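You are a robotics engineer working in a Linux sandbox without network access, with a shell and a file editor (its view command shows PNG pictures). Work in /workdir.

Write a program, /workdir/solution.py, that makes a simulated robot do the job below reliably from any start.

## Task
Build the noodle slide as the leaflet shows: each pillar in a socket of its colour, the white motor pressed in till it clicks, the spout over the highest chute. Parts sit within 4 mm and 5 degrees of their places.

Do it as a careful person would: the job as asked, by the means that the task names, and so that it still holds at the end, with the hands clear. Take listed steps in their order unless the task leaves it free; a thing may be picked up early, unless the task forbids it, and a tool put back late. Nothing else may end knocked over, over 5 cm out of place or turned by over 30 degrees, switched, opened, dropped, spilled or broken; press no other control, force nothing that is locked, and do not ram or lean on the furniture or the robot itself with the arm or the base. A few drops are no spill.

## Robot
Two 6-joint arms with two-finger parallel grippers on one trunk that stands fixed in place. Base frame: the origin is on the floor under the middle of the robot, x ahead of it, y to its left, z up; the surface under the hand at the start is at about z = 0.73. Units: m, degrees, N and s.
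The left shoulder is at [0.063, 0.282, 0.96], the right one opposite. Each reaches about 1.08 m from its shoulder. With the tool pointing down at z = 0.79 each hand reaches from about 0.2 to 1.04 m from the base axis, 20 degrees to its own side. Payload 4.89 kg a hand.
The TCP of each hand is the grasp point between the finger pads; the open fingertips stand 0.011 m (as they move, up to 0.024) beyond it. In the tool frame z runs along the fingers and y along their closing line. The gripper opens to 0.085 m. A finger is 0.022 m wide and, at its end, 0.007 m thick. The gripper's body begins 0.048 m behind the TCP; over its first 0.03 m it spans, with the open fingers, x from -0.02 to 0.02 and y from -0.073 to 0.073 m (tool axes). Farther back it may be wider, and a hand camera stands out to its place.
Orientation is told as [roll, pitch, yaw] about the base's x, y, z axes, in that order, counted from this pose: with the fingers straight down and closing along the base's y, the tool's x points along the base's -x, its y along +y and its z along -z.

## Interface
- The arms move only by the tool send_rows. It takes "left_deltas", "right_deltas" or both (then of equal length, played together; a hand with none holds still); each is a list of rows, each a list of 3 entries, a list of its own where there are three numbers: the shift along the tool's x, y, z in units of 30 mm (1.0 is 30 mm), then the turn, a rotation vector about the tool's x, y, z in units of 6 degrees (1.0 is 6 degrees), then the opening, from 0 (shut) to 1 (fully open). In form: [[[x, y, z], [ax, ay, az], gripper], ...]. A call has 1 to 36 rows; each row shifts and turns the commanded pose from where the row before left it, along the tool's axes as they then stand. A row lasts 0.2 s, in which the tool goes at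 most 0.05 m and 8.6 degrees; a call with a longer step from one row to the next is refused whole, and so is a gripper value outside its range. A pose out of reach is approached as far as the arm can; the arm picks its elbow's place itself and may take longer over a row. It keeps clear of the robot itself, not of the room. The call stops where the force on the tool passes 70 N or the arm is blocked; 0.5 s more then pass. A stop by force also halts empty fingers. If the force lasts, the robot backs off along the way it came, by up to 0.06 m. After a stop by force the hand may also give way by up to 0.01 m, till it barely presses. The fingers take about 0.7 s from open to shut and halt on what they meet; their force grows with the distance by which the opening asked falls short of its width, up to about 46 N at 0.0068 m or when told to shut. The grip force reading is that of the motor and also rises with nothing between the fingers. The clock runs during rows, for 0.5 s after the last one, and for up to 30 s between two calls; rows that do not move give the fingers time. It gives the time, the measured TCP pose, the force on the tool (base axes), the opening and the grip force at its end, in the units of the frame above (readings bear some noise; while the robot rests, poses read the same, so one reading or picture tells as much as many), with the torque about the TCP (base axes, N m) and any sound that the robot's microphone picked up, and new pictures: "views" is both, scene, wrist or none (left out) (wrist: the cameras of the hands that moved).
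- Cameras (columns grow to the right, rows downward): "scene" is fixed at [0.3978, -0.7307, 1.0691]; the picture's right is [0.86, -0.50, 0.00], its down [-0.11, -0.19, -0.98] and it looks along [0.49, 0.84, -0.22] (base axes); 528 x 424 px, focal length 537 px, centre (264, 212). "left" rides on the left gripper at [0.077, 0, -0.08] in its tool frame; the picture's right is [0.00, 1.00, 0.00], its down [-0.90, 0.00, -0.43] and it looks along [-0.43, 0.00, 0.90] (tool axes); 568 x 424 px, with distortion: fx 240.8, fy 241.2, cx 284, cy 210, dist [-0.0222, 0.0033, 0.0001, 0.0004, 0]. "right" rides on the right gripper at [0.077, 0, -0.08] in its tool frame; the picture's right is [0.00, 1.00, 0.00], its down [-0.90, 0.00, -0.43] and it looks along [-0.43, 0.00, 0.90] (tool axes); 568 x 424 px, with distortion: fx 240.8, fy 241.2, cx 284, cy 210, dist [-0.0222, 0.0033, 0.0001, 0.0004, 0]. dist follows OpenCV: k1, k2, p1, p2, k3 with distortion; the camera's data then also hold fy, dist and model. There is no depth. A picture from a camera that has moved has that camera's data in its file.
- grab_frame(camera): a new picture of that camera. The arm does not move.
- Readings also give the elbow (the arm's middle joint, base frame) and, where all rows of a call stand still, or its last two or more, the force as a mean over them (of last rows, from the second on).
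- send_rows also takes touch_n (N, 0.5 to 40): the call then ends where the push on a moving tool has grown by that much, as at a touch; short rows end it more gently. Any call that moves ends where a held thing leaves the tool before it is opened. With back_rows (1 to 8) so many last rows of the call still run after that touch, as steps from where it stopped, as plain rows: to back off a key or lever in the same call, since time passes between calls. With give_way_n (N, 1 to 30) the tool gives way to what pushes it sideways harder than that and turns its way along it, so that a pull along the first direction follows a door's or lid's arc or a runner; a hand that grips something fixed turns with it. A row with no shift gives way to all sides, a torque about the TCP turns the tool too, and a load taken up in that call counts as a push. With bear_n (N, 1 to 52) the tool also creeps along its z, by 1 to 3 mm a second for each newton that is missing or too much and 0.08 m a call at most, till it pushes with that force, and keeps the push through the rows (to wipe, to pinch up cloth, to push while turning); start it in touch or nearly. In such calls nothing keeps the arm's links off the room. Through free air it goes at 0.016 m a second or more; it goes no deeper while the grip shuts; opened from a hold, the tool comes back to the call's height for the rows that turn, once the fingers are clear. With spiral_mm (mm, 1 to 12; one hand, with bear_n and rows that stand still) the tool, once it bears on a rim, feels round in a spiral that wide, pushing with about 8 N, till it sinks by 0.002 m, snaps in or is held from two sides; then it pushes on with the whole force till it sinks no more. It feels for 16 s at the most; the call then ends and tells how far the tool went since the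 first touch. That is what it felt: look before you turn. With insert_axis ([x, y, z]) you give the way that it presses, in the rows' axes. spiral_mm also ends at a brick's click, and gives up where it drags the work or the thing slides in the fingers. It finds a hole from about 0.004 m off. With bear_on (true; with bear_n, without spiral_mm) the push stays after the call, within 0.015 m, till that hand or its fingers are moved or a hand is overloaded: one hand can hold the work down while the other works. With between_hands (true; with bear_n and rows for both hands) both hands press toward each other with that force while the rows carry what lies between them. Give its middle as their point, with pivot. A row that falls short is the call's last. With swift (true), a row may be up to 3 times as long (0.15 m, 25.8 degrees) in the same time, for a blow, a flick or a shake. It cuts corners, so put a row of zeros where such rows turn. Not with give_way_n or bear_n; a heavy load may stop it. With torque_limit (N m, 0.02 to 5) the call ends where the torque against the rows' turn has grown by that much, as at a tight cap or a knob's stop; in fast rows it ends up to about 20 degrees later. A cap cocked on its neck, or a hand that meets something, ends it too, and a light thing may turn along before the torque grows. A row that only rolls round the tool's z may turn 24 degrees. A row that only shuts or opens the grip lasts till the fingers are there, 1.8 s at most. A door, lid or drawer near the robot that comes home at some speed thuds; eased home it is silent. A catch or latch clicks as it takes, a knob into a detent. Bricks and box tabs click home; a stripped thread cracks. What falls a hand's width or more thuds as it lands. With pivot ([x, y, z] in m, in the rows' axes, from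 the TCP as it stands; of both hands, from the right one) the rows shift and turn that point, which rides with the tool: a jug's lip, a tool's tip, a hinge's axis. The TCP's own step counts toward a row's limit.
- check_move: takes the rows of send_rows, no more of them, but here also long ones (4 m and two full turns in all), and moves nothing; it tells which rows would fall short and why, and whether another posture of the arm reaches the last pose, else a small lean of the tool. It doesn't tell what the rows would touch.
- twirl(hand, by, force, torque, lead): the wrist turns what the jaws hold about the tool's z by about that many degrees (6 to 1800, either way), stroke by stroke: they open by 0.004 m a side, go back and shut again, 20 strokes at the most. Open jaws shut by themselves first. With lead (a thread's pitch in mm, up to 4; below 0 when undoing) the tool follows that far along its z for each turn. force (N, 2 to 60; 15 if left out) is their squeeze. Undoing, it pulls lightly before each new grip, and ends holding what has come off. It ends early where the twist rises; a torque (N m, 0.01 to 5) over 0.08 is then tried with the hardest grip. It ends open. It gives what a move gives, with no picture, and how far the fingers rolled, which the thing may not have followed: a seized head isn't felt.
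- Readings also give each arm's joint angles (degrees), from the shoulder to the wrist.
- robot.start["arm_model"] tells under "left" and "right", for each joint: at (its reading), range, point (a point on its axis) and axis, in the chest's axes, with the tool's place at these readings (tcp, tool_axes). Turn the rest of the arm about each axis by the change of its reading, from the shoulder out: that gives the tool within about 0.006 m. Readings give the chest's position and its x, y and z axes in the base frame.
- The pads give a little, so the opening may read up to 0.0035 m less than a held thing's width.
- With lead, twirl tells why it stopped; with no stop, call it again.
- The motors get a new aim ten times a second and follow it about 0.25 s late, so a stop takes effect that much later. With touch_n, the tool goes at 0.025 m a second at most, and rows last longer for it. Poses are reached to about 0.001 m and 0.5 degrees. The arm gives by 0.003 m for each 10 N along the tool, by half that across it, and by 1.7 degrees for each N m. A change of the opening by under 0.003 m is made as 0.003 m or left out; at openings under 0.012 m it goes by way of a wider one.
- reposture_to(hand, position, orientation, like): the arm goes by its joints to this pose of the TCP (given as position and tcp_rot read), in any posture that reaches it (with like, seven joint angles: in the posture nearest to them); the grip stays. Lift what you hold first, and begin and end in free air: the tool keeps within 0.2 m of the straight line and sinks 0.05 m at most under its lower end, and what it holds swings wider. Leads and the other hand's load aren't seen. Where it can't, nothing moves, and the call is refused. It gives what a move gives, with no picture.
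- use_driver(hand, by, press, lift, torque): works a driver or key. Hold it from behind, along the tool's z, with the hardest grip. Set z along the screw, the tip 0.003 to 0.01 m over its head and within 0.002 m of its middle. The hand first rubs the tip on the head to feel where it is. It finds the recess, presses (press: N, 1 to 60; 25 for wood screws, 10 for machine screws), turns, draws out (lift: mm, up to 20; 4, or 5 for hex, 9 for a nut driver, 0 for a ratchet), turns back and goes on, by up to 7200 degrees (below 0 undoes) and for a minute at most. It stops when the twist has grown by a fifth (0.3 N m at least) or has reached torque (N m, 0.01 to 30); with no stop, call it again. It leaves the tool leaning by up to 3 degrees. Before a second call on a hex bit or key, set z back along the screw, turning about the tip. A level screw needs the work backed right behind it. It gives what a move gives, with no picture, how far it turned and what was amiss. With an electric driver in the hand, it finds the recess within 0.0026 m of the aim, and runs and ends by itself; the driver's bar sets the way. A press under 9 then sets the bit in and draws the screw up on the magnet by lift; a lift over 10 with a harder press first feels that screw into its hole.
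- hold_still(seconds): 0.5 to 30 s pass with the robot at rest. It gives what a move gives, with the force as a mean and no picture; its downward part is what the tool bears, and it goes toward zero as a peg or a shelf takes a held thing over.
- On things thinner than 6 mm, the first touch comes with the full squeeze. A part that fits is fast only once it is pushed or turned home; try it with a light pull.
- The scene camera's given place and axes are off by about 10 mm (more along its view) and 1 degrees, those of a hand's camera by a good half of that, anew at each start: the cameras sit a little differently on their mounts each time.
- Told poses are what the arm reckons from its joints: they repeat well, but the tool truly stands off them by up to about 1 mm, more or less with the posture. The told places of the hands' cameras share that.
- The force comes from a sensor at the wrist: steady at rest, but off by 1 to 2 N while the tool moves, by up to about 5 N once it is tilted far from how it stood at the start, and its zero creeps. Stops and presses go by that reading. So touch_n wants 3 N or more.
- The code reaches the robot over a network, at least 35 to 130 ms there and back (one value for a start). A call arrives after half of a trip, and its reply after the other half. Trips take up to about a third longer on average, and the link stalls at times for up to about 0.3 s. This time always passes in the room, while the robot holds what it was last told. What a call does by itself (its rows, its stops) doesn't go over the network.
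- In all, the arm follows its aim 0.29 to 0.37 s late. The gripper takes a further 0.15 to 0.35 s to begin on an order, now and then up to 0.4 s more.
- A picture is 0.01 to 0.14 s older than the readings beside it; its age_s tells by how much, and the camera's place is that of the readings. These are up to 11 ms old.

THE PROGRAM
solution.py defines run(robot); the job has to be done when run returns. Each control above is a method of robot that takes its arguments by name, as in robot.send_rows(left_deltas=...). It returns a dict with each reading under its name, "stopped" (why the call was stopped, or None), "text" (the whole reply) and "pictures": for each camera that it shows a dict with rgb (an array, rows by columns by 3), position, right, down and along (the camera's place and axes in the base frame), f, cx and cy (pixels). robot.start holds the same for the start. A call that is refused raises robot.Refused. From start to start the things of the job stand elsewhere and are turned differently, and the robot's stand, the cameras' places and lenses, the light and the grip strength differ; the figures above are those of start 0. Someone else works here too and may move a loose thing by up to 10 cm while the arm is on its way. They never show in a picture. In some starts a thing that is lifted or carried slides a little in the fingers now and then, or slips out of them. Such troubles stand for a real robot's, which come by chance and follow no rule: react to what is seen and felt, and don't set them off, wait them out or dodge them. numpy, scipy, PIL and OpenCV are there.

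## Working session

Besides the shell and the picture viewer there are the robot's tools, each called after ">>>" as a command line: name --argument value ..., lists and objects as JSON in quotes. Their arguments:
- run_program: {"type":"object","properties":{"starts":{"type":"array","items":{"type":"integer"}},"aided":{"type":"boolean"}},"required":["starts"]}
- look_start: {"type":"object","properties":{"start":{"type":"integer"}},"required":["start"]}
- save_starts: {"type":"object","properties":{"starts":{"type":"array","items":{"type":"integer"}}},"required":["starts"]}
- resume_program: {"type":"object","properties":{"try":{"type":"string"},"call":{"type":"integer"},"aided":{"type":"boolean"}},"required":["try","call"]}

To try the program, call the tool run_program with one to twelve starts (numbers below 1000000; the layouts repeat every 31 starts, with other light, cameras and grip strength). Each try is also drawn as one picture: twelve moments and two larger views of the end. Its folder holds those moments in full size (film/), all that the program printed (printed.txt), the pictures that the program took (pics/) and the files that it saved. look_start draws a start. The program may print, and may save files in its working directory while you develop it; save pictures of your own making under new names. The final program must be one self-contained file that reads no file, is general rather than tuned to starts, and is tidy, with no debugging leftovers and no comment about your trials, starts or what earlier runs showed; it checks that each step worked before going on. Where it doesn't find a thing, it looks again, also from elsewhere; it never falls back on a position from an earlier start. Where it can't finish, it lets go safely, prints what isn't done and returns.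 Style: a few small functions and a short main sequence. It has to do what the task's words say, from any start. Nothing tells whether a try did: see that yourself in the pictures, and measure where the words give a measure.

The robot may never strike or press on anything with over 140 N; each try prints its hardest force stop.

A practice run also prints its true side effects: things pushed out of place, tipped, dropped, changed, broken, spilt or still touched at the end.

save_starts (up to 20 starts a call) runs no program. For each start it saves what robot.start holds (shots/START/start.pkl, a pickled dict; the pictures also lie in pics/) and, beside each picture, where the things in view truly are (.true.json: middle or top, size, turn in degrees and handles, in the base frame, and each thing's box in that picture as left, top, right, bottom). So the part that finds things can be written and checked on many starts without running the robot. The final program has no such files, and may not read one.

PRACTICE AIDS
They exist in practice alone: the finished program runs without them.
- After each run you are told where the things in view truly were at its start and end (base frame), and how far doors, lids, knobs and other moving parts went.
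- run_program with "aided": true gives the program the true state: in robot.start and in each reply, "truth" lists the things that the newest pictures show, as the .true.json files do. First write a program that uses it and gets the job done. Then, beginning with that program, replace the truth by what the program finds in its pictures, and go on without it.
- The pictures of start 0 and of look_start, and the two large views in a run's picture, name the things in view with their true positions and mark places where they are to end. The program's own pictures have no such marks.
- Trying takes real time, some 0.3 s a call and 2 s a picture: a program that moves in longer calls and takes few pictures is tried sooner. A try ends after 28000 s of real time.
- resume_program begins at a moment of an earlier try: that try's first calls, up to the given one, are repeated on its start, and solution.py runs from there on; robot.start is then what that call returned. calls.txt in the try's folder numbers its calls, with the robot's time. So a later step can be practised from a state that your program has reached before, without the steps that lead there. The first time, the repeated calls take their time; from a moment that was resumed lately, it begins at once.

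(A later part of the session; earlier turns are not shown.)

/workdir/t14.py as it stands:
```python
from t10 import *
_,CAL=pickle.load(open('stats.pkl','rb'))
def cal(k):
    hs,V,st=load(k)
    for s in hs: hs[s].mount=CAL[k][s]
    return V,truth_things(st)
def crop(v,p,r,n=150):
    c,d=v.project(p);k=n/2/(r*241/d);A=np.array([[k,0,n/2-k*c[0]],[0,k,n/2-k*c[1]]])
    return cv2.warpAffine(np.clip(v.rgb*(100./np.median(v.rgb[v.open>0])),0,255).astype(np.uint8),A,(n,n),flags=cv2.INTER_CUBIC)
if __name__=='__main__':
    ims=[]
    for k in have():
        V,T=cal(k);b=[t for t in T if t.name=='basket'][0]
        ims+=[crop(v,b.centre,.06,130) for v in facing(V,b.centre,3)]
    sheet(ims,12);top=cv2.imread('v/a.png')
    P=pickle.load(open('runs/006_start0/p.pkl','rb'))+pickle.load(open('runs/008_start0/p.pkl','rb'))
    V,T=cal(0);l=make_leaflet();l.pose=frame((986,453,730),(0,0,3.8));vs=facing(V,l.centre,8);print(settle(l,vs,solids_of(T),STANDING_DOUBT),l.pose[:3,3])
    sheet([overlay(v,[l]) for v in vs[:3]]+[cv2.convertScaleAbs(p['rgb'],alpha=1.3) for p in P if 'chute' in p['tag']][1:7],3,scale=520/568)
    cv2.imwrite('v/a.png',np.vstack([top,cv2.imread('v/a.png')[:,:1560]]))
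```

```bash
cd /workdir && cat src/i_work.py src/j_build.py; cat d_run.py; cat build.py
```

```text
# ---------------------------------------------------------------- choosing the next move

REGRASP_FEE = 8
Move = namedtuple("Move", "hand grip width slack tool target")  # grip: the tool on the part; tool: its pose at the target


class Seat:
    """A place for a part: a point (mm) of one or two things, or of the table, and a way to be turned there."""

    def __init__(self, bases, point, turn=np.eye(4), guide=None, final=False):
        self.bases, self.point, self.turn, self.guide, self.final = bases, np.array(point) * MM, turn, guide, final

    @property
    def pose(self):
        if any(thing.pose is None for thing in self.bases):
            raise Trouble("what it goes on is not found")
        pose = self.turn.copy() if self.guide is None else self.guide.pose @ self.turn
        pose[:3, 3] = np.mean([carried(base.pose, self.point)[0] for base in self.bases] or [self.point], 0)
        return pose

    def goal(self, part):
        """The seated pose that is nearest to the part's own."""
        pose = self.pose
        if part.round:
            x, y = part.pose[:3, 0] @ pose[:3, :2] + (part.pose[:3, 1] @ pose[:3, 1::-1]) * (1, -1)
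            pose = pose @ frame(turn=np.degrees(np.arctan2(y, x)) * UP)
        return pose

    def miss(self, part):
        """How far the part is off this seat, in mm and in degrees."""
        goal = self.goal(part)
        return length(part.centre - carried(goal, part.middle)[0]) / MM, length(turn_between(goal, part.pose))


def stations(site, part, seat):
    """Groups of places where the part may be set down for a while: holes that it fits, then the bare table."""
    turns = spins(1 if part.round else 12)
    holes = [([rack], place) for rack in site.racks if rack.pose is not None for place, radius in rack.holes if radius == part.foot]
    if part.foot == 6:
        holes += [([post], (0, 0, PILLAR_LENGTH["black"])) for post in site.kit["black"] if post.pose is not None and post.pose[2, 2] > 0.99]
        holes += [(seat.bases, seat.point / MM)] if seat and not part.round else []
    seats = [Seat(bases, np.array(place) - (0, 0, 24 * (part.foot > 6)), turn) for bases, place in holes for turn in turns]
    yield [station for station in seats if distance(station.pose[:3, 3] + 0.045 * UP, solids_of(site.things, part)) > 0.012]
    for rest in part.parks:
        yield [Seat([], (spot + rest[2, 3] * UP - turn[:3, :3] @ part.middle * (1, 1, 0)) / MM, turn)
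               for spot in site.free_spots(part, rest) for turn in (turns if rest[2, 2] > 0.99 else spins(8)) @ rest]


def options(site, part, pose, grips, slack, solids=None):
    """The costs of the grips by hand and, if the part is round, by its turn; and the poses of the tool."""
    poses = pose @ spins(24 if part.round else 1)
    costs = [grip_costs(hand.arm, part, poses, grips, slack, solids or site.obstacles(hand, part)) for hand in site.hands]
    return np.array(costs), poses[:, None] @ grips["pose"]


def plan(site, part, seat, slack, direct):
    """The first move of the cheapest way to bring the part to its seat, straight or by way of stations; or None."""
    grips = part.grips
    if part.carrier in site.hands:
        grips = np.append(np.array((np.linalg.inv(part.local), part.carrier.span, np.inf), GRIP), grips)
        take, starts = np.full((2, 1, len(grips)), np.inf), (part.pose @ grips["pose"])[None]
        take[site.hands.index(part.carrier), 0, 0] = 0
    else:
        take, starts = options(site, part, part.pose, grips, slack)
        take += grips["fee"]
    places, found = [], []
    for group in itertools.chain([[seat]], [] if direct else stations(site, part, seat)):
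        places += group
        found += [options(site, part, place.pose, grips, slack) for place in group]
        costs, to_go = np.array([cost.min(1) for cost, _ in found]), np.full((len(places), 1, 1), np.inf)
        if np.isinf(take.min() + costs[0].min()):
            break
        to_go[0] = 0
        for _ in range(2):
            to_go[1:] = REGRASP_FEE + (costs[1:] + grips["fee"] + (costs + to_go).min(0)).min((1, 2), keepdims=True)
        totals = take.min(1) + costs + to_go
        if totals.min() < np.inf:
            place, side, grip = np.unravel_index(totals.argmin(), totals.shape)
            start, (cost, tools) = starts[take[side, :, grip].argmin(), grip], found[place]
            return Move(site.hands[side], np.linalg.inv(part.pose) @ start, grips["width"][grip], slack,
                        tools[cost[side, :, grip].argmin(), grip], places[place])
    return None


def next_move(site, part, seat):
    """The simplest plan there is for filling the seat, or None. Loose twins stand in for each other, the farthest first."""
    twins = [part] + [thing for thing in site.loose() if thing.name == part.name and thing is not part and seat.final and not part.carrier]
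    poses = sorted((twin.pose for twin in twins), key=lambda pose: -pose[0, 3])
    for direct, slack, first in itertools.product((True, False), SLACKS, range(len(twins))):
        for twin, pose in zip(twins, poses[first:] + poses[:first]):
            twin.pose = pose
        move = plan(site, part, seat, slack, direct)
        if move:
            return move
    return None


def in_the_way(site, part, seat):
    """A loose part that keeps the arms from this one or from its seat, and a place to put it aside."""
    loose = [thing for thing in site.loose() if thing is not part]
    for pose, slack in itertools.product((seat.pose, part.pose), SLACKS):
        costs, tools = options(site, part, pose, part.grips, slack, site.solids(part, *loose))
        blocked = np.array([np.isinf(options(site, part, pose, part.grips, slack, thing.solids)[0]) for thing in loose])
        totals = costs + part.grips["fee"] + 2 * REGRASP_FEE * blocked.sum(0)
        side, turn, grip = np.unravel_index(totals.argmin(), totals.shape)
        for thing in sorted(itertools.compress(loose, blocked[..., side, turn, grip] & (totals.min() < np.inf)), key=lambda thing: -thing.centre[2]):
            for station in itertools.chain.from_iterable(stations(site, thing, None)):
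                cost = tool_costs(site.hands[side].arm, tools[turn, [grip]], part.grips["width"][grip], slack,
                                  part.depth + LIFT, posed(station.pose, thing.shape))
                if cost < costs[side, turn, grip] + 0.1 and plan(site, thing, station, SLACKS[0], True):
                    return thing, station
    raise Trouble("no grip reaches both the part and its seat")


def leaflet_steps(site):
    """The parts and their seats, in the leaflet's order."""
    kit, tub = site.kit, site.tub
    (lower, upper), (post,) = kit["riser"], kit["black"]
    steps = [(kit["basket"][0], [tub], (*BASKET_RING, TUB_FLOOR), 0), (kit["motor"][0], [tub], (*MOTOR_RING, TUB_FLOOR), 0)]
    for (colour, flow), chute in zip(FLOW.items(), kit["chute"]):
        steps += [(pillar, [tub], (*place, TUB_FLOOR), 0) for pillar, place in zip(kit[colour], SOCKETS[colour])]
        steps.append((chute, kit[colour], (0, 0, PILLAR_LENGTH[colour]), flow))
    steps += [(lower, kit["motor"], (0, 0, 50), 0), (upper, [lower], (0, 0, 100), 0), (kit["spout"][0], [upper], (0, 0, 100), 0),
              (post, [tub], (*SOCKETS["black"][0], TUB_FLOOR), 0), (kit["dish"][0], [post], (0, 0, PILLAR_LENGTH["black"]), 0)]
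    return [(part, Seat(bases, point, frame(turn=turn * UP), tub, final=True)) for part, bases, point, turn in steps]


# ---------------------------------------------------------------- taking a part and putting it in

NEAR_DOUBT = (4, 4, 0.5, 0.5, 0.5, 3)
HELD_DOUBT, SLID_DOUBT = (2, 0.7, 2, 1, 2, 1), (6, 0.7, 6, 1, 6, 1)
SLIDES = np.mgrid[-21:21.1:0.75, :1, -21:21.1:0.75].reshape(3, -1).T * MM
BASE_DOUBT = (1.5, 1.5, 0, 0, 0, 0.4)
SEATED_DOUBT = (2, 2, 2, 1.5, 1.5, 1.5)
OVERSHOOT = 0.005
SURE_TUB = 0.15


def sight(site, part, views):
    """Fits a loose part to close pictures, or gives it up as lost."""
    planned = part.pose
    if settle(part, views, site.solids(part), NEAR_DOUBT, (10, 6, 3, 2, 2)) < SURE:
        site.lose(part)
        raise Trouble("it is not where it was")
    if length(carried(planned, part.middle) - part.centre) > 0.006 or length(turn_between(planned, part.pose)) > 5:
        raise Trouble("it stands otherwise than planned for")


def take(site, part, move):
    """Grips the part, aiming by pictures on the way, and lifts it clear."""
    hand, opening = move.hand, move.width + move.slack
    site.travel(hand, backed(part.pose @ move.grip, HOVER), opening)
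    views = [hand.picture()]
    sight(site, part, views)
    hand.adjust(backed(part.pose @ move.grip, HOVER))
    try:
        if hand.feel(part.pose @ move.grip, 6, 0.005) > 0.004:
            raise Trouble("the fingers met something")
        sight(site, part, views + [hand.picture()])
        hand.adjust(part.pose @ move.grip)
        hand.set_fingers(max(move.width - part.squeeze, 0))
        if abs(hand.width - move.width) > 0.004:
            raise Trouble("the fingers did not close on it")
    except Trouble:
        hand.withdraw(opening)
        raise
    hand.held, hand.span, hand.slack = part, move.width, move.slack
    part.ride(hand)
    if hand.feel(shifted(hand.pose, (part.depth + LIFT) * UP), 30, 0.005) > 0.008:
        raise Trouble("it did not come free")
    check_hold(site, hand, hand.picture())


def check_grip(site, hand):
    if abs(hand.width - hand.span) > 0.008:
        site.lose(hand.held)
        raise Trouble("it has left the fingers")


def check_hold(site, hand, view, trust=0.06):
    """Finds how the held part sits in the fingers. A slide is believed only if it suits the picture better by the trust."""
    check_grip(site, hand)
    part, others = hand.held, site.solids(hand.held)
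    pitched = hand.pose @ frame(turn=np.outer(np.arange(-12, 13), (0, 1, 0))) @ part.local
    slid = scan(part, [view], [], pitched, SLIDES @ hand.pose[:3, :3].T, 4)
    found = []
    for pose, doubt, bonus in [(part.pose, HELD_DOUBT, trust)] + [(pose, SLID_DOUBT, 0) for pose in slid]:
        part.pose = pose
        fit(part, [view], others, doubt, (4, 3, 2, 2), np.linalg.inv(part.local))
        found.append((merit(part, [view], others) + bonus, part.pose))
    part.pose = max(found, key=lambda pair: pair[0])[1]


def check_bases(site, seat, views):
    """Fits what the seat belongs to."""
    tub, others = site.tub, site.solids(site.tub)
    if seat.final and agreement(tub, views, others) and settle(tub, views, others, BASE_DOUBT, (8, 4, 2, 2)) < SURE_TUB:
        site.lose(tub)
        raise Trouble("the tub is not where it was")
    for base in seat.bases:
        if base is not tub:
            if base.carrier is tub:
                base.pose = base.seat.goal(base)
            fit(base, views, site.solids(base), BASE_DOUBT)


def line_up(site, hand, seat):
    """Brings the held part just over its seat, by pictures. Returns the pose of the tool that seats it."""
    part = hand.held
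    for _ in range(4):
        view = hand.picture()
        check_hold(site, hand, view)
        check_bases(site, seat, [view])
        goal = seat.goal(part) @ np.linalg.inv(part.local)
        turn, aside = length(turn_between(hand.pose, goal)), length(goal[:2, 3] - hand.pose[:2, 3])
        if turn > 10 or aside > 0.015:
            raise Trouble("it has shifted")
        hand.adjust(shifted(goal, (part.depth + 0.008) * UP))
        if turn < 1.5 and aside < 0.003:
            break
    return goal


def insert(site, hand, seat):
    """Lowers the held part into its seat, feeling for the hole if it lands on the rim and pushing on if it sticks."""
    part = hand.held
    snug = seat.bases and part.depth > 0.005
    for spiral in (4, 6):
        goal, unloaded = line_up(site, hand, seat), hand.force
        hand.feel(shifted(goal, -OVERSHOOT * UP), 14 if snug else 5, 0.002)
        if snug and hand.above(goal) > 0.7 * part.depth:
            hand.bear_down(12, 10, spiral_mm=spiral)
        for force in (20, 28):
            if snug and 0.003 < hand.above(goal) < 0.7 * part.depth:
                hand.ease(unloaded)
                hand.feel(shifted(hand.pose, -(hand.above(goal) + OVERSHOOT) * UP), force, 0.001)
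        seated = hand.above(goal) < (max(0.0045, 0.45 * part.depth) if snug else 0.007)
        hand.ease(unloaded)
        if seated:
            return
        hand.move(shifted(hand.pose, (part.depth + LIFT - hand.above(goal)) * UP), 0.005)
    view = site.look([hand], seat.pose[:3, 3] + 0.03 * RING[::4] + 0.03 * UP, 0.2, [hand.picture()])
    check_hold(site, hand, view, trust=0)
    check_bases(site, seat, [view])
    raise Trouble("it does not go in")


def check_seated(site, hand, part, seat):
    """Makes sure, from several sides if need be, that the part sits on its seat."""
    views = [hand.picture()]
    while True:
        part.pose = seat.goal(part)
        check_bases(site, seat, views)
        part.pose = seat.goal(part)
        seen = settle(part, views, site.solids(part), SEATED_DOUBT) > SURE
        shift, turn = seat.miss(part)
        if seen and shift < 4 and turn < 4:
            return
        if len(views) == 3:
            if not seen:
                site.lose(part)
            raise Trouble("it does not sit right")
        views.append(site.look_at([hand] + site.hands, part, 0.15, views))


def put(site, move):
    """Carries the held part to its target, seats it, lets go and checks it."""
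    hand, part, seat = move.hand, move.hand.held, move.target
    site.travel(hand, shifted(move.tool, (part.depth + LIFT) * UP))
    insert(site, hand, seat)
    hand.let_go()
    if not (part.name == "motor" and site.clicked()):
        check_seated(site, hand, part, seat)
    if seat.final:
        if part.name == "motor":
            press_home(site, part)
        part.pose, part.seat = seat.goal(part), seat
        part.ride(site.tub)


def bring(site, part, seat):
    """Gets the part onto the seat, whatever it takes."""
    troubles = []
    while len(troubles) < 8:
        try:
            if part.carrier in site.hands:
                check_grip(site, part.carrier)
            for thing in (site.tub, part):
                if thing.pose is None:
                    site.find(thing)
            move = next_move(site, part, seat)
            if move is None:
                bring(site, *in_the_way(site, part, seat))
            elif part.carrier is not move.hand:
                take(site, part, move)
            else:
                put(site, move)
                if move.target is seat:
                    return
        except Trouble as trouble:
            troubles.append(trouble)
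            part.grips["fee"] += site.dice.uniform(0, 0.5 * len(troubles), len(part.grips))
            print(f"{part.name}: {trouble}; trying again")
    raise Trouble(f"the {part.name} could not be placed")


def press_home(site, motor):
    """Presses on the motor with shut fingers, harder each time, till it has clicked."""
    if site.clicked():
        return
    tools = shifted(spins(12) @ TOOL_DOWN, carried(motor.pose, 0.05 * UP)[0] + (fingertip(0) + 0.014) * UP)
    costs = np.array([tool_costs(hand.arm, tools, 0, 0, 0, site.obstacles(hand))
                      + length(hand.arm.joints(tools) - hand.arm.joints(hand.pose)) for hand in site.hands])
    side, turn = np.unravel_index(costs.argmin(), costs.shape)
    hand, tool = site.hands[side], tools[turn]
    site.travel(hand, tool, 0.0)
    unloaded = hand.force
    hand.feel(shifted(tool, -(0.014 + OVERSHOOT) * UP), 10, 0.002)
    for force in (30, 42, 52, 52):
        if not site.clicked():
            hand.bear_down(force, 12)
    hand.ease(unloaded)
    hand.move(shifted(tool, HOVER * UP))
    if not site.clicked():
        raise Trouble("the motor did not click")


def stand_down(site):
    """Sets down what a hand may still hold, and takes both hands clear of the table."""
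    for hand in sorted(site.hands, key=lambda hand: hand.held is None):
        try:
            if hand.held:
                places = itertools.chain.from_iterable(stations(site, hand.held, None))
                move = next(filter(None, (plan(site, hand.held, place, hand.slack, True) for place in places)), None)
                if move:
                    site.travel(hand, shifted(move.tool, (hand.held.depth + LIFT) * UP))
                hand.feel(shifted(hand.pose, (TABLE_Z - hand.pose[2, 3]) * UP), 6, 0.004)
                hand.let_go()
            site.travel(hand, hand.home)
        except Trouble as trouble:
            print(f"The {hand.side} hand is not clear: {trouble}.")


def run(robot):
    site = Site(robot)
    steps = leaflet_steps(site)
    try:
        site.get_acquainted(robot.start)
        while steps:
            bring(site, *steps[0])
            steps.pop(0)
    except Trouble as trouble:
        print(f"Stopped, as {trouble}. Not built in: {', '.join(part.name for part, _ in steps)}.")
    stand_down(site)
import pickle,time,resource,sys
np.set_printoptions(precision=1,suppress=True,linewidth=200)
class Enough(Exception): pass
G=globals();LOG=[];STATE={};CALLS=[0]
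def wrap(owner,name):
    def deco(f):
        old=getattr(owner,name) if owner else G[name]
        new=lambda *a,**k:f(old,*a,**k)
        setattr(owner,name,new) if owner else G.__setitem__(name,new)
    return deco
def say(*a): print(*a,end=' ',flush=True)
def snap(site):
    return dict(things=[(t.local,None if t.carrier is None else getattr(t.carrier,'side','tub')) for t in site.things],area=site.area,
      hands=[dict(mount=h.mount,pose=h.pose,width=h.width,opening=h.opening,span=h.span,slack=h.slack,tints=[np.median(np.vstack(h.tints[:9]),0)[None]]*9 if h.tints else []) for h in site.hands])
TOLD=set()
def compare(truth,held=False):
    site=STATE['site']
    if site.area is None: return
    for t in truth:
        kind=next((k for k in('tub','chute','riser','basket','red','yellow','white','blue','black','motor','spout','dish') if k in t['name']),None)
        c=np.array(t['centre']);D=[(length(x.centre-c),x) for x in site.kit.get(kind,[]) if x.pose is not None]
        d,x=min(D,key=lambda q:q[0]) if D else (1,None)
        key=(kind,*(c*100).round())
        if d>(.003 if held else .005) and key not in TOLD and held==(x is not None and x.carrier in site.hands): TOLD.add(key);say(f"\n  TRUTH#{CALLS[0]} {kind}",c*1e3,f"tilt{t['tilt']} off",'-' if x is None else (x.centre-c)*1e3)
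@wrap(Hand,'picture')
def _(old,h):
    r=h.robot.grab_frame(camera=h.side);p=r['pictures'][h.side];CALLS[0]+=1;v=View(p,h);v.n=CALLS[0];compare(r.get('truth') or [])
    LOG.append(dict(n=v.n,truth=r.get('truth'),side=h.side,fn=sys._getframe(2).f_code.co_name,part=STATE.get('part'),**snap(STATE['site'])));return v
@wrap(Hand,'read')
def _(old,h,r):
    old(h,r)
    if r is h.robot.start: return
    CALLS[0]+=1;STATE['t']=r['time_s']
    if r['time_s']>1900 or STATE.get('bad',0)>4: raise Enough
    if r['stopped'] and 'as was asked' not in r['stopped']: say(f"\n  !#{CALLS[0]}",r['stopped'][:150],'F',h.force,'w',round(h.width*1e3,1))
    if 'heard' in r['text']: say(f"<#{CALLS[0]}",r['text'][r['text'].index('heard'):].split('\n')[0][:60],'>')
@wrap(None,'settle')
def _(old,t,V,*a):
    p=t.pose;m=old(t,V,*a);fn=sys._getframe(2).f_code.co_name
    if fn in('sight','check_seated'): say(f"{fn[-3:]}#{V[-1].n}:{m*100:.0f}/{length(carried(p,t.middle)-t.centre)[0]*1e3:.1f}/{length(turn_between(p,t.pose)):.0f}d")
    if fn=='check_bases': say(f"tub:{m*100:.0f}/{length((t.pose-p)[:3,3])*1e3:.1f}")
    return m
@wrap(None,'fit')
def _(old,t,V,*a,**k):
    p=t.pose;m=old(t,V,*a,**k);fn=sys._getframe(2).f_code.co_name
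    if fn=='check_bases' and m>0: say(f"{t.name[:3]}:{m*100:.0f}/{length((t.pose-p)[:3,3])*1e3:.1f}")
    return m
@wrap(None,'check_hold')
def _(old,site,h,v,**k):
    t=h.held;p=t.local;old(site,h,v,**k);d=t.local@np.linalg.inv(p);a=turn_between(np.eye(4),d)[1]
    say(f"{'SLID' if length(d[:3,3])>.003 or abs(a)>2 else 'hold'}#{v.n}:{merit(t,[v],site.solids(t))*100:.0f}/{length(d[:3,3])*1e3:.1f}/{a:.1f}d");compare(LOG[-1]['truth'] or [],True)
@wrap(Hand,'feel')
def _(old,h,g,f,s):
    r=old(h,g,f,s);say(f"f{f}:{r*1e3:.1f}");return r
@wrap(Hand,'bear_down')
def _(old,h,f,*a,**k):
    p=h.pose;old(h,f,*a,**k);say(f"bear{f}",(h.pose-p)[:3,3]*1e3,'F',h.force)
@wrap(Seat,'miss')
def _(old,s,p):
    r=old(s,p);say('miss%.1f/%.1f'%r);return r
@wrap(None,'take')
def _(old,site,part,m):
    STATE['part']=site.things.index(part);STATE.setdefault('marks',{})[CALLS[0]]=snap(site)
    say(f"\n#{CALLS[0]} {STATE['t']:.0f}s {part.name} {m.hand.side[0]}{angle((part.pose@m.grip)[:3,2],-UP):.0f}/{angle(m.tool[:3,2],-UP):.0f}",part.centre*1e3,'' if m.target.final else 'STATION');old(site,part,m);say('w%.1f'%(m.hand.width*1e3))
@wrap(None,'put')
def _(old,site,m): say('\n    put');old(site,m)
@wrap(Site,'get_acquainted')
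def _(old,site,start):
    STATE['site']=site;old(site,start)
    pickle.dump([(t.name,t.pose) for t in site.things],open('lay.pkl','wb'))
    say(*[f"{t.name[:3]}{int(getattr(t,'merit',0)*100) if t.pose is not None else '--'}" for t in site.things])
_run=run
import builtins
def print(*a,**k):
    if 'end' in k: builtins.print(*a,**k,file=STATE['f'])
    else: STATE['bad']=STATE.get('bad',0)+1;builtins.print('\n  ***',*a,file=STATE['f'],flush=True);builtins.print(f"#{CALLS[0]}",*a)
def run(robot):
    STATE['f']=open('log.txt','w');t0=time.time()
    try: _run(robot)
    except Enough: print('enough')
    finally:
        pickle.dump(dict(log=LOG,marks=STATE.get('marks'),start={k:v for k,v in robot.start.items() if k!='pictures'}),open('log.pkl','wb'))
        print('cpu',round(time.process_time()),'real',round(time.time()-t0),'MB',resource.getrusage(0).ru_maxrss//1024)
"""build.py [dev file]: joins src/*.py into solution.py; a dev file is appended for practice runs"""
import glob,sys
txt=''.join(open(f).read() for f in sorted(glob.glob('/workdir/src/*.py')))
open('/workdir/core.py','w').write(txt)
if len(sys.argv)>1 and sys.argv[1]=='-': sys.exit()
if len(sys.argv)>1: txt+='\n\n'+open(sys.argv[1]).read()
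open('/workdir/solution.py','w').write(txt)
print(len(txt.splitlines()),'lines')
```

```bash
cd /workdir; cat t37.py; cat rp.py; cat ed.py; cat pl.sh det.sh
```

```text
from sf import *
N=('0','2','6','11','12','14','15','29')
def spout(R=14,H=36,pr=5.8,pl=22,ar=4.4,az=25,nx=62,nz=10,nr=4.5,b=7):
    return Thing('spout',[rod(R,0,H,'white'),rod(pr,-pl,0,'white'),rod(ar,14,nx-b,'white',frame((0,0,az),(0,90,0)),'pipe'),
      rod(ar,-2.4,2.4,'white',frame((nx-.3*b,0,az-.3*b),(0,135,0)),'pipe'),rod(nr,nz,az-b,'white',frame((nx,0,0)),'pipe'),disc(nr,nz,'any',frame((nx,0,0)))])
def riser(R=14,H=100,pr=5.8,pl=22,hr=6.2,hz=99):
    return Thing('riser',[rod(R,0,H,'white',bore=0)._replace(high=np.array([R,R,H])*MM),rod(pr,-pl,0,'white'),rod(R-.1,99,H+.05,'any',role='filler'),disc(hr,hz,'any')])
def motor(R=23,h=46.5,r=20.3,H=50,hr=6.6,hz=49.5,z0=0):
    return Thing('motor',[rod(R,z0,h,'white'),rod(r-.1,h,H-.1,'white',role='filler'),disc(r,H,'any'),disc(hr,hz,'any')])
def dish(R=27.5,z0=5.5,H=21.5,pr=5.5,pl=15,ir=24.5,iz=21.5,br=20,bz=0):
    return Thing('dish',[rod(R,z0,H,'red'),rod(br-.1,bz+.1,z0,'red',role='filler'),disc(br,bz,'any'),rod(pr,-pl,0,'any'),disc(ir,iz,'green')])
def basket(r0=25,R=29,H=40,ri=25.7,z0=.5):
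    return Thing('basket',[disc(r0,z0,'any'),rod(r0-.1,0,20,'brown',role='filler'),rod(26.8,20,H-.2,'brown',role='filler'),rod(R,H-.2,H,'rim',bore=ri)])
import inspect
for kind in sys.argv[1:]:
    f=globals()[kind];th={k:v.default for k,v in inspect.signature(f).parameters.items()}
    free=dict(spout='H pr pl ar az nx nz nr R',riser='hr hz R',motor='h r hr hz R H',dish='z0 pr pl ir iz br bz R',basket='r0 ri R H')[kind].split()
    S=samples(kind,N,'015');print(kind,len(S));r=shape_fit(f,th,free,S,(5,5,5,3,3,3) if kind in('spout','dish') else (5,5,.4,.3,.3,3),quiet=True);print({k:round(v,2) for k,v in r.items()});print(*[np.r_[s[1][2,3]*1e3,angle(s[1][:3,2],UP)].round(1) for s in S])
"""replay: site state and view at a picture of a logged run"""
from core import *
import pickle,json,glob,sys,time
from ld import sheet
from t10 import overlay
np.set_printoptions(precision=2,suppress=True,linewidth=190)
class Rob:
    class Refused(Exception): pass
class Run:
    def __init__(s,name):
        s.dir=glob.glob(f'/workdir/runs/{name}')[0];D=pickle.load(open(s.dir+'/log.pkl','rb'));s.log={e['n']:e for e in D['log']};s.start=D['start'];s.marks=D['marks']
        s.files=sorted(glob.glob(s.dir+'/pics/*.png'),key=lambda f:int(f.split('/')[-1].split('_')[0]));r=Rob();r.start=s.start;s.site=Site(r)
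    def restore(s,e):
        site=s.site;site.area=e['area']
        for h,d in zip(site.hands,e['hands']): h.__dict__.update({k:v for k,v in d.items()});h.tints=list(d['tints']);h.held=None
        for t,(loc,c) in zip(site.things,e['things']):
            t.local=loc;t.carrier=None if c is None else site.tub if c=='tub' else site.hands[c=='left']
            if c in('left','right'): t.carrier.held=t
    def view(s,n):
        e=s.log[n];s.restore(e);f=s.files[sorted(s.log).index(n)-len(s.log)][:-4];assert f.endswith(e['side'])
        p=json.load(open(f+'.json'));p['rgb']=cv2.imread(f+'.png')[...,::-1].copy()
        s.hand=s.site.hands[e['side']=='left'];s.part=None if e['part'] is None else s.site.things[e['part']]
        return View(p,s.hand)
def zoom(v,point,half,n=300,marks=()):
    c=v.project(point)[0];k=n/2/half;A=np.array([[k,0,n/2-k*c[0]],[0,k,n/2-k*c[1]]])
    im=cv2.warpAffine(np.clip(v.rgb*(105./np.median(v.rgb[v.open>0])),0,255).astype(np.uint8),A,(n,n),flags=cv2.INTER_CUBIC)
    for P,col in marks:
        for q in v.project(P)[0]*k+A[:,2]: cv2.circle(im,(int(q[0]*8),int(q[1]*8)),8,col,-1,cv2.LINE_AA,3)
    return im
def pts(v,t,site): return carried(t.pose,v.edges(t,site.solids())[0])
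def sub(f,*pairs):
    s=open('/workdir/'+f).read()
    for a,b in zip(pairs[::2],pairs[1::2]):
        assert s.count(a)==1,(f,s.count(a),a);s=s.replace(a,b)
    open('/workdir/'+f,'w').write(s)
def cut(f,a,b,new):
    s=open('/workdir/'+f).read();i=s.index(a);j=s.index(b,i) if b else len(s)
    open('/workdir/'+f,'w').write(s[:i]+new+s[j:])
export OMP_NUM_THREADS=1 OPENBLAS_NUM_THREADS=1; python build.py -
(python t16.py 0 1 2 3 4 5 6 7 8 > o1.txt 2>&1 & python t16.py 9 10 12 13 17 19 23 29 30 > o2.txt 2>&1; wait); cat o1.txt o2.txt
export OMP_NUM_THREADS=1 OPENBLAS_NUM_THREADS=1; python build.py -
(python t19.py 0 1 2 3 4 5 6 7 8 > o1.txt 2>&1 & python t19.py 9 10 12 13 17 19 23 29 30 > o2.txt 2>&1; wait); cat o1.txt o2.txt
```

```bash
cd /workdir && cut -c1-260 runs/015_start0/log.txt | head -70; ls runs; du -sh runs; df -h . | tail -1
```

```text
tub75 lea44 bla42 blu49 blu48 whi50 whi48 yel47 yel45 dis52 red51 red46 chu56 chu55 chu58 chu51 ris51 ris50 mot54 bas60 spo33 pil68 chu38 
#41 101s basket l0/0 [637.6 556.4 751.1]  ght#45:55/0.5/0d f6:0.8 ght#49:54/0.2/0d f30:0.2 hold#54:53/0.7/0.0d w57.2 
    put hold#56:47/0.1/-0.0d tub:73/0.4 f5:5.9 tub:77/0.2 ted#62:58/1.0/0d miss1.0/0.3 
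#62 161s motor l0/0 [614.4 436.  755.4]  ght#65:54/0.2/0d f6:0.6 ght#68:53/0.4/1d f30:0.4 hold#73:52/0.9/-0.2d w45.6 
    put hold#75:49/0.1/0.1d tub:74/0.8 f14:6.9 tub:76/0.9 ted#80:50/1.8/0d miss1.8/0.1 f10:4.1 <#84 heard: snap > bear30 [-0.4  0.  -1.2] F [-7.   1.8 30.8] 
#89 213s red pillar r15/15 [ 989.2 -201.7  755.6]  ght#93:59/0.6/0d f6:1.0 ght#97:61/0.4/0d f30:0.5 hold#102:60/0.6/-0.8d w22.4 
    put hold#104:55/1.0/0.6d tub:71/0.6 f14:4.4 tub:70/0.2 ted#112:48/0.5/0d miss0.5/0.3 
#112 264s red pillar r15/15 [ 979.7 -267.3  755.9]  ght#114:61/0.9/0d f6:0.6 ght#118:61/0.4/0d f30:0.2 hold#121:59/1.6/-0.4d w23.6 
    put hold#123:56/0.8/0.5d tub:68/0.6 f14:4.4 tub:69/0.2 ted#130:56/0.9/2d miss0.9/1.5 
#130 308s chute l0/0 [929.2 459.  768.9]  ght#134:66/0.6/0d f6:0.8 ght#138:62/0.2/0d f30:0.5 hold#143:53/0.2/-0.0d w41.6 
    put hold#145:50/0.1/-0.1d tub:78/1.2 f14:6.1 tub:78/0.5 ted#153:62/1.2/0d miss1.2/0.1 
#153 360s yellow pillar r7/7 [ 722.2 -244.2  783.3]  ght#156:60/0.7/0d f6:0.4 ght#160:60/0.5/0d f30:0.8 hold#163:56/0.7/-0.1d w24.0 
    put hold#165:57/0.4/-0.1d tub:69/0.2 f14:4.7 tub:69/0.3 ted#172:50/1.1/1d miss1.1/0.6 
#172 402s yellow pillar l0/0 [ 721.8 -124.7  783.6]  ght#176:58/0.7/0d f6:0.2 ght#179:59/0.3/0d f30:0.5 hold#182:54/0.5/-0.3d w23.6 
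    put hold#184:58/0.6/-0.2d tub:76/0.8 f14:5.8 tub:77/0.2 ted#193:55/0.9/0d miss0.9/0.5 
#193 451s chute l0/0 [859.4 459.5 769. ]  ght#196:66/0.3/0d f6:0.7 ght#199:63/0.2/0d f30:0.4 hold#204:55/0.4/0.0d w42.0 
    put hold#206:51/0.1/-0.0d tub:73/0.2 f14:5.8 tub:72/0.3 ted#214:62/1.3/0d miss1.3/0.1 
#214 491s white pillar l45/45 [ 874.  -184.7  806.9]  ght#217:60/0.9/0d f6:0.5 ght#221:56/0.2/0d f30:0.5 hold#226:61/0.9/-0.6d w24.0 
    put hold#229:55/0.7/-0.3d tub:62/0.3 f14:5.7 tub:65/0.1 ted#238:61/1.1/1d miss1.1/0.7 
#238 542s white pillar l7/7 [797.4 -64.5 807.3]  ght#240:62/1.1/0d f6:0.9 ght#243:58/0.2/0d f30:1.3 hold#248:56/1.1/0.1d w23.6 
    put hold#250:58/0.1/0.0d tub:72/0.5 f14:4.7 tub:71/0.5 ted#258:60/1.6/1d miss1.6/0.6 
#258 582s chute l15/15 [789.3 460.5 769. ]  ght#261:65/0.4/0d f6:0.5 ght#264:63/0.2/0d f30:0.3 hold#269:54/0.2/0.1d w42.0 
    put hold#271:47/0.1/-0.1d tub:63/1.0 f14:6.0 tub:65/0.6 ted#279:62/1.3/0d miss1.3/0.3 
#279 622s blue pillar l45/45 [ 873.6 -244.3  830.7]  ght#282:62/0.8/0d f6:1.2 ght#286:60/0.3/0d f30:0.2 hold#291:65/1.3/-0.3d w23.6 
    put hold#293:65/0.2/0.1d tub:58/0.9 f14:5.4 tub:63/0.3 ted#302:65/0.7/0d miss0.7/0.3 
#302 671s blue pillar l22/22 [873.3 -64.8 830.9]  ght#304:66/0.7/0d f6:0.2 ght#308:66/0.4/0d f30:0.8 hold#312:65/0.7/-0.1d w23.6 
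    put hold#314:60/0.2/-0.1d tub:59/0.5 f14:5.7 tub:60/0.7 ted#321:62/1.0/0d miss1.0/0.1 
#321 710s chute l0/0 [719.3 461.2 768.9]  ght#324:66/0.3/0d f6:0.5 ght#328:62/0.2/0d f30:0.3 hold#331:54/0.5/-0.1d w41.6 
    put hold#333:50/0.2/0.1d tub:52/0.4 f14:6.0 tub:52/0.5 ted#342:56/1.3/0d miss1.3/0.2 
#342 752s riser r22/22 [ 797.8 -124.2  798. ]  ght#346:68/0.7/0d f6:0.5 ght#350:62/0.7/0d f30:0.9 SLID#355:60/5.2/1.6d 
  TRUTH#355 riser [ 798. -125.  846.] tilt1 off [ 4.   1.8 -3. ] w27.6 
    put hold#357:49/1.1/1.1d tub:53/1.7 mot:43/0.4 hold#360:58/0.6/1.8d tub:52/0.6 mot:35/0.0 SLID#363:52/1.2/2.4d 
  TRUTH#363 riser [658. 257. 863.] tilt4 off [-3.9 -2.  -1.7] tub:53/0.1 mot:34/0.3 SLID#365:53/5.8/-3.7d tub:51/0.2 mot:42/0.3 f14:7.0 tub:51/0.5 mot:52/1.2 ted#375:56/1.5/0d miss1.5/0.5 
#375 811s riser r15/15 [ 797.6 -244.4  797.9]  ght#377:64/0.8/1d f6:0.7 ght#381:61/0.7/0d f30:0.4 hold#384:59/0.5/-0.0d w28.0 
    put hold#386:55/0.2/0.0d tub:49/0.3 ris:68/1.0 f14:5.1 tub:51/0.6 ris:58/0.4 ted#394:59/2.1/0d miss2.1/0.1 
#394 849s spout r40/50 [581.6 -41.6 739.8] STATION ght#396:51/0.4/1d f6:0.7 ght#400:52/0.1/0d f30:1.0 hold#405:41/0.6/-0.2d w27.6 
    put hold#407:28/0.4/0.1d bla:56/1.2 f14:9.6 f20:9.1 f28:8.9 bla:60/0.1 ted#422:26/3.6/3d miss3.6/2.8 bla:60/0.1 ted#425:37/3.4/3d miss3.4/3.2 
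#425 932s spout r27/30 [ 888.  -101.   984.3]  ght#428:55/0.9/0d f6:0.6 ght#431:46/0.3/0d f30:1.0 hold#436:43/0.5/-0.8d w28.0 
    put hold#438:35/0.3/1.5d tub:54/0.6 ris:60/1.4 hold#441:38/0.6/0.6d tub:53/0.2 ris:62/1.1 f14:5.5 tub:52/0.2 ris:59/1.1 ted#450:45/1.3/1d miss1.3/0.8 
#450 978s black pillar r31/30 [ 875.1 -125.3  854.2]  ght#453:58/1.5/1d f6:1.2 ght#457:60/0.3/0d f30:1.0 hold#462:59/2.4/1.0d w23.6 
    put hold#464:56/2.5/0.5d tub:55/0.1 f14:2.6 tub:58/0.5 ted#472:54/2.4/0d miss2.4/0.3 
#472 1022s dish r11/45 [713.1   3.4 746. ]  ght#475:50/1.3/3d f6:0.8 ght#479:48/0.4/1d f30:0.4 hold#484:40/1.2/-0.4d w55.6 
    put hold#486:37/1.5/-0.6d tub:62/0.2 bla:57/2.1 hold#488:38/0.9/-0.1d tub:60/0.6 bla:48/1.9 f14:4.2 tub:53/0.8 bla:56/0.6 ted#495:67/1.8/0d miss1.8/0.3 
  *** cpu 91 real 1605 MB 225
002_start1
004_start0
005_start0
006_start0
007_start0
008_start0
009_start0
009_start1
009_start2
009_start3
010_start1
010_start12
010_start13
010_start17
010_start19
010_start23
010_start29
010_start3
010_start30
010_start4
010_start5
010_start9
011_start10
011_start6
011_start7
011_start8
012_start0
012_start11
012_start14
012_start15
013_start0
014_start0
014_start11
014_start14
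014_start15
014_start2
014_start6
015_start0
015_start11
015_start12
015_start14
015_start15
015_start2
015_start29
015_start6
1.5G	runs
/dev/vda        252G  3.0G   79G   4% /
```

View /workdir/start0/pics/000_scene.png

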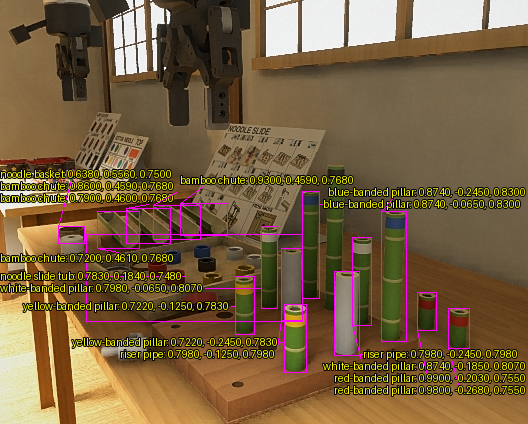

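```bash
cd /workdir && for k in 0 2 6 11 12 14 15 29; do echo "== $k"; grep -n -E "SLID|\*\*\*|TRUTH|!#|heard: [^s]" runs/015_start$k/log.txt | cut -c1-230 | head -24; done
```

```text
== 0
30:#342 752s riser r22/22 [ 797.8 -124.2  798. ]  ght#346:68/0.7/0d f6:0.5 ght#350:62/0.7/0d f30:0.9 SLID#355:60/5.2/1.6d 
31:  TRUTH#355 riser [ 798. -125.  846.] tilt1 off [ 4.   1.8 -3. ] w27.6 
32:    put hold#357:49/1.1/1.1d tub:53/1.7 mot:43/0.4 hold#360:58/0.6/1.8d tub:52/0.6 mot:35/0.0 SLID#363:52/1.2/2.4d 
33:  TRUTH#363 riser [658. 257. 863.] tilt4 off [-3.9 -2.  -1.7] tub:53/0.1 mot:34/0.3 SLID#365:53/5.8/-3.7d tub:51/0.2 mot:42/0.3 f14:7.0 tub:51/0.5 mot:52/1.2 ted#375:56/1.5/0d miss1.5/0.5 
44:  *** cpu 91 real 1605 MB 225
== 2
37:  *** spout: it is not where it was; trying again
40:  *** spout: it is not where it was; trying again
44:  *** spout: it does not sit right; trying again
46:  *** spout: the spout is not to be found; trying again
49:  *** spout: it is not where it was; trying again
51:  *** enough
53:  *** cpu 118 real 1865 MB 291
== 6
10:#140 286s chute l0/0 [814.  388.7 768.4]  ght#143:55/0.5/0d f6:0.7 ght#147:52/0.1/0d f30:0.6 SLID#152:47/9.4/-6.8d w42.0 
40:#478 1016s black pillar r0/0 [ 767.6 -253.2  853.9]  ght#481:58/3.4/0d f6:0.3 ght#484:60/0.1/0d f30:1.0 SLID#489:60/22.2/-1.1d w23.2 
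42:  !#490 stopped in row 21 (right hand): the held thing left the tool; the commanded pose is now the measured one F [ 0.5 -0.3  0.4] w 0.0 <#490 heard: thud > 
43:  *** black pillar: the right hand did not arrive: stopped in row 21 (right hand): the held thing left the tool; the commanded pose is now the measured one; trying again
45:  *** black pillar: it has left the fingers; trying again
47:  TRUTH#493 chute [664. 102. 813.] tilt17 off [ 3.5 -8.1 -4.1] 
48:  *** black pillar: the black pillar is not to be found; trying again
50:  *** black pillar: the black pillar is not to be found; trying again
52:  *** black pillar: the black pillar is not to be found; trying again
54:  *** enough
56:  *** cpu 170 real 1990 MB 305
== 11
30:#337 716s riser l30/30 [ 766.2 -327.4  798. ]  ght#340:59/0.4/0d f6:1.3 ght#344:51/0.3/0d f30:0.9 SLID#349:58/5.1/2.1d 
31:  TRUTH#349 riser [ 766. -326.  846.] tilt0 off [ 2.3 -3.1 -1.9] w27.9 
33:  TRUTH#351 riser [790. 195. 882.] tilt1 off [ 2.7 -1.5 -1.9] tub:54/0.5 mot:56/0.2 f14:4.4 tub:61/0.5 mot:53/1.0 ted#360:52/0.5/1d miss0.5/0.8 
38:#406 882s spout l1/0 [808.  215.8 999.5]  ght#408:43/0.4/0d f6:0.4 ght#411:45/0.2/1d f30:0.9 SLID#416:51/3.3/1.1d w27.9 
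44:  *** cpu 90 real 1605 MB 226
== 12
39:    put hold#437:43/0.3/0.0d f5:3.3 <#441 heard: thud > ted#443:3/2.0/0d miss2.0/0.4 ted#446:3/4.7/1d miss4.7/1.4 ted#448:2/6.4/2d miss6.4/2.0 
40:  *** spout: it does not sit right; trying again
42:  *** spout: the spout is not to be found; trying again
44:  *** spout: the spout is not to be found; trying again
46:  *** spout: the spout is not to be found; trying again
48:  *** spout: the spout is not to be found; trying again
50:  *** enough
52:  *** cpu 149 real 2138 MB 337
== 14
32:#375 793s riser l30/30 [ 815.6 -217.9  797.9]  ght#379:62/1.0/0d f6:0.4 ght#382:55/0.5/0d f30:0.8 SLID#386:59/7.7/2.9d 
33:  TRUTH#386 riser [ 816. -218.  846.] tilt0 off [ 4.3 -2.7 -2.6] w27.6 
35:  TRUTH#388 riser [813. 191. 981.] tilt2 off [ 3.8 -3.3 -2.3] tub:60/0.3 ris:55/1.0 f14:3.2 tub:59/0.0 ris:50/0.5 ted#395:47/0.6/0d miss0.6/0.1 
37:    put SLID#407:29/3.4/1.2d ris:57/0.5 f14:5.6 ris:55/0.8 ted#414:29/1.0/0d miss1.0/0.4 ris:58/0.9 ted#417:36/0.7/1d miss0.7/1.0 
44:  *** cpu 86 real 1544 MB 226
== 15
10:  !#126 stopped in row 9 (right hand): the held thing left the tool; the commanded pose is now the measured one F [ 0.5 -0.4 -0.4] w 0.0 <#126 heard: thud > 
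11:  *** red pillar: the right hand did not arrive: stopped in row 9 (right hand): the held thing left the tool; the commanded pose is now the measured one; trying again
13:  *** red pillar: it has left the fingers; trying again
14:<#127 heard: thud > 
15:  TRUTH#129 red [  77. -208.   12.] tilt90 off [563.2 372.3 755. ] 
16:  TRUTH#131 red [-354. -353.   12.] tilt90 off [994.2 517.3 755. ] 
17:  *** red pillar: the red pillar is not to be found; trying again
19:  *** red pillar: the red pillar is not to be found; trying again
21:  *** red pillar: the red pillar is not to be found; trying again
23:  *** enough
25:  *** cpu 68 real 759 MB 304
== 29
46:  *** cpu 100 real 1677 MB 226
```

```bash
cd /workdir && cat t19.py; cat t16.py | head -40; cat sf.py
```

```text
"""offline detection on saved surveys: t19.py k k ... (n prefix = new survey)"""
from t17 import *
from t14 import cal
from mock import Mock
import core
def data(k):
    if glob.glob(f'/workdir/runs/*_start{k}/survey2.pkl'):
        D,V=load2(k);return V[:20],truth_things(D['start']),D['start']
    V,T=cal(k);return V,T,survey(k)['start']
def detect(k):
    V,T,st=data(k);site=Site(Mock(0));site.tub.pose=[t for t in T if t.name=='tub'][0].pose
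    t0=time.process_time();site.take_stock(V,site.kit);site.find_racks(V)
    D=dict(start=st,things=[(t.name,t.pose) for t in site.things])
    E=errs(D);bad=[e for e in E if '--' in e or '/' in e and int(e.split('/')[1][:-1])>4 or int(e[3:].split('/')[0])>4]
    print(k,'BAD',bad,*[f"{t.name[:3]}{int(t.merit*100) if t.pose is not None else '--'}" for t in site.things if t.pose is None or t.merit<.33],'cpu',round(time.process_time()-t0),flush=True)
    pickle.dump(D['things'],open(f'v/lay{k}.pkl','wb'))
    return site,V,T
if __name__=='__main__':
    for k in map(int,sys.argv[1:]): detect(k)
from mock import *
from t19 import data,glob,truth_things,survey
def layout(k):
    L=pickle.load(open(f'v/lay{k}.pkl','rb'));f=glob.glob(f'/workdir/runs/*_start{k}/survey2.pkl')
    TT=truth_things(pickle.load(open(f[-1],'rb'))['start'] if f else survey(k)['start'])
    return setup(k,[(t.name,t.pose) for t in TT]+[(n,p) for n,p in L if n not in {t.name for t in TT}])
if __name__=='__main__':
  for k in map(int,sys.argv[1:]):
    t0=time.time();o=dry(layout(k),True);print(k,*[x for x in o if 'FAIL' in x or '>' in x or 'NOWAY' in x or '/6' in x or '(' in x],round(time.time()-t0),flush=True)
"""shape fitting: samples = [(views, pose, others)]"""
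from rp import *
def samples(kind,names=('0','2','6','11','14','15'),batch='014',fns=('take',)):
    out=[]
    for name in names:
        R=Run(f'{batch}_start'+name);site=R.site;ns=sorted(R.log)
        for k,n in enumerate(ns[:-2]):
            e=R.log[n]
            if e['part'] is None or kind not in site.things[e['part']].name: continue
            if e['fn']=='take' and e['things'][e['part']][1] in('left','right'):
                import copy
                V=[]
                for m in ns[k-2:k]:
                    v=R.view(m);v.hand=copy.copy(v.hand);V.append(v)
                out.append([V,R.part.pose,site.solids(R.part),(name,n)])
    return out
def shape_fit(make,theta,free,S,doubt=(5,5,5,3,3,3),its=(5,3,3,2,2,2),quiet=False):
    theta=dict(theta)
    for reach in its:
        t=make(**theta);alts=[make(**{**theta,k:theta[k]+.01}) for k in free]
        H=np.eye(len(free))*.05;g=np.zeros(len(free));ms=[]
        for s in S:
            V,t.pose,others=s[:3];m=settle(t,V,others,doubt,(reach,2));s[1]=t.pose;ms.append(m);J=[];O=[];W=[]
            for v in V:
                eye=carried(np.linalg.inv(t.pose),v.camera[:3,3])[0]
                A,_=t.outline(eye);P,T=v.edges(t,others+t.solids)
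                if not len(P): continue
                idx=length(P[:,None]-A).argmin(1);D=[]
                for a in alts:
                    B=next(iter(a.outline(eye)));D.append((B-A)[idx]/.01 if len(B)==len(A) else 0*P)
                Pw=carried(t.pose,P);off,tr,pull=v.match(Pw,T@t.pose[:3,:3].T,reach)
                J.append(np.c_[levers(t.pose,Pw,pull),np.stack([((d@t.pose[:3,:3].T)*pull).sum(1) for d in D],1)]);O.append(off);W.append(tr/(1+(off/(.3*reach))**2))
            J,O,W=map(np.concatenate,(J,O,W));N=(J.T*W)@J;b=(J.T*W)@O;N[:6,:6]+=np.diag(1/(np.array(doubt)+1e-3)**2)
            K=N[6:,:6]@np.linalg.inv(N[:6,:6]);H+=N[6:,6:]-K@N[:6,6:];g+=b[6:]-K@b[:6]
        d=np.linalg.solve(H,g)
        for k,x in zip(free,d): theta[k]+=1.3*float(x)
        if not quiet: print('merit %.3f'%np.mean(ms),{k:round(float(theta[k]),2) for k in free})
    print('sd',np.sqrt(np.diag(np.linalg.inv(H))),np.round(ms,2))
    return theta
```

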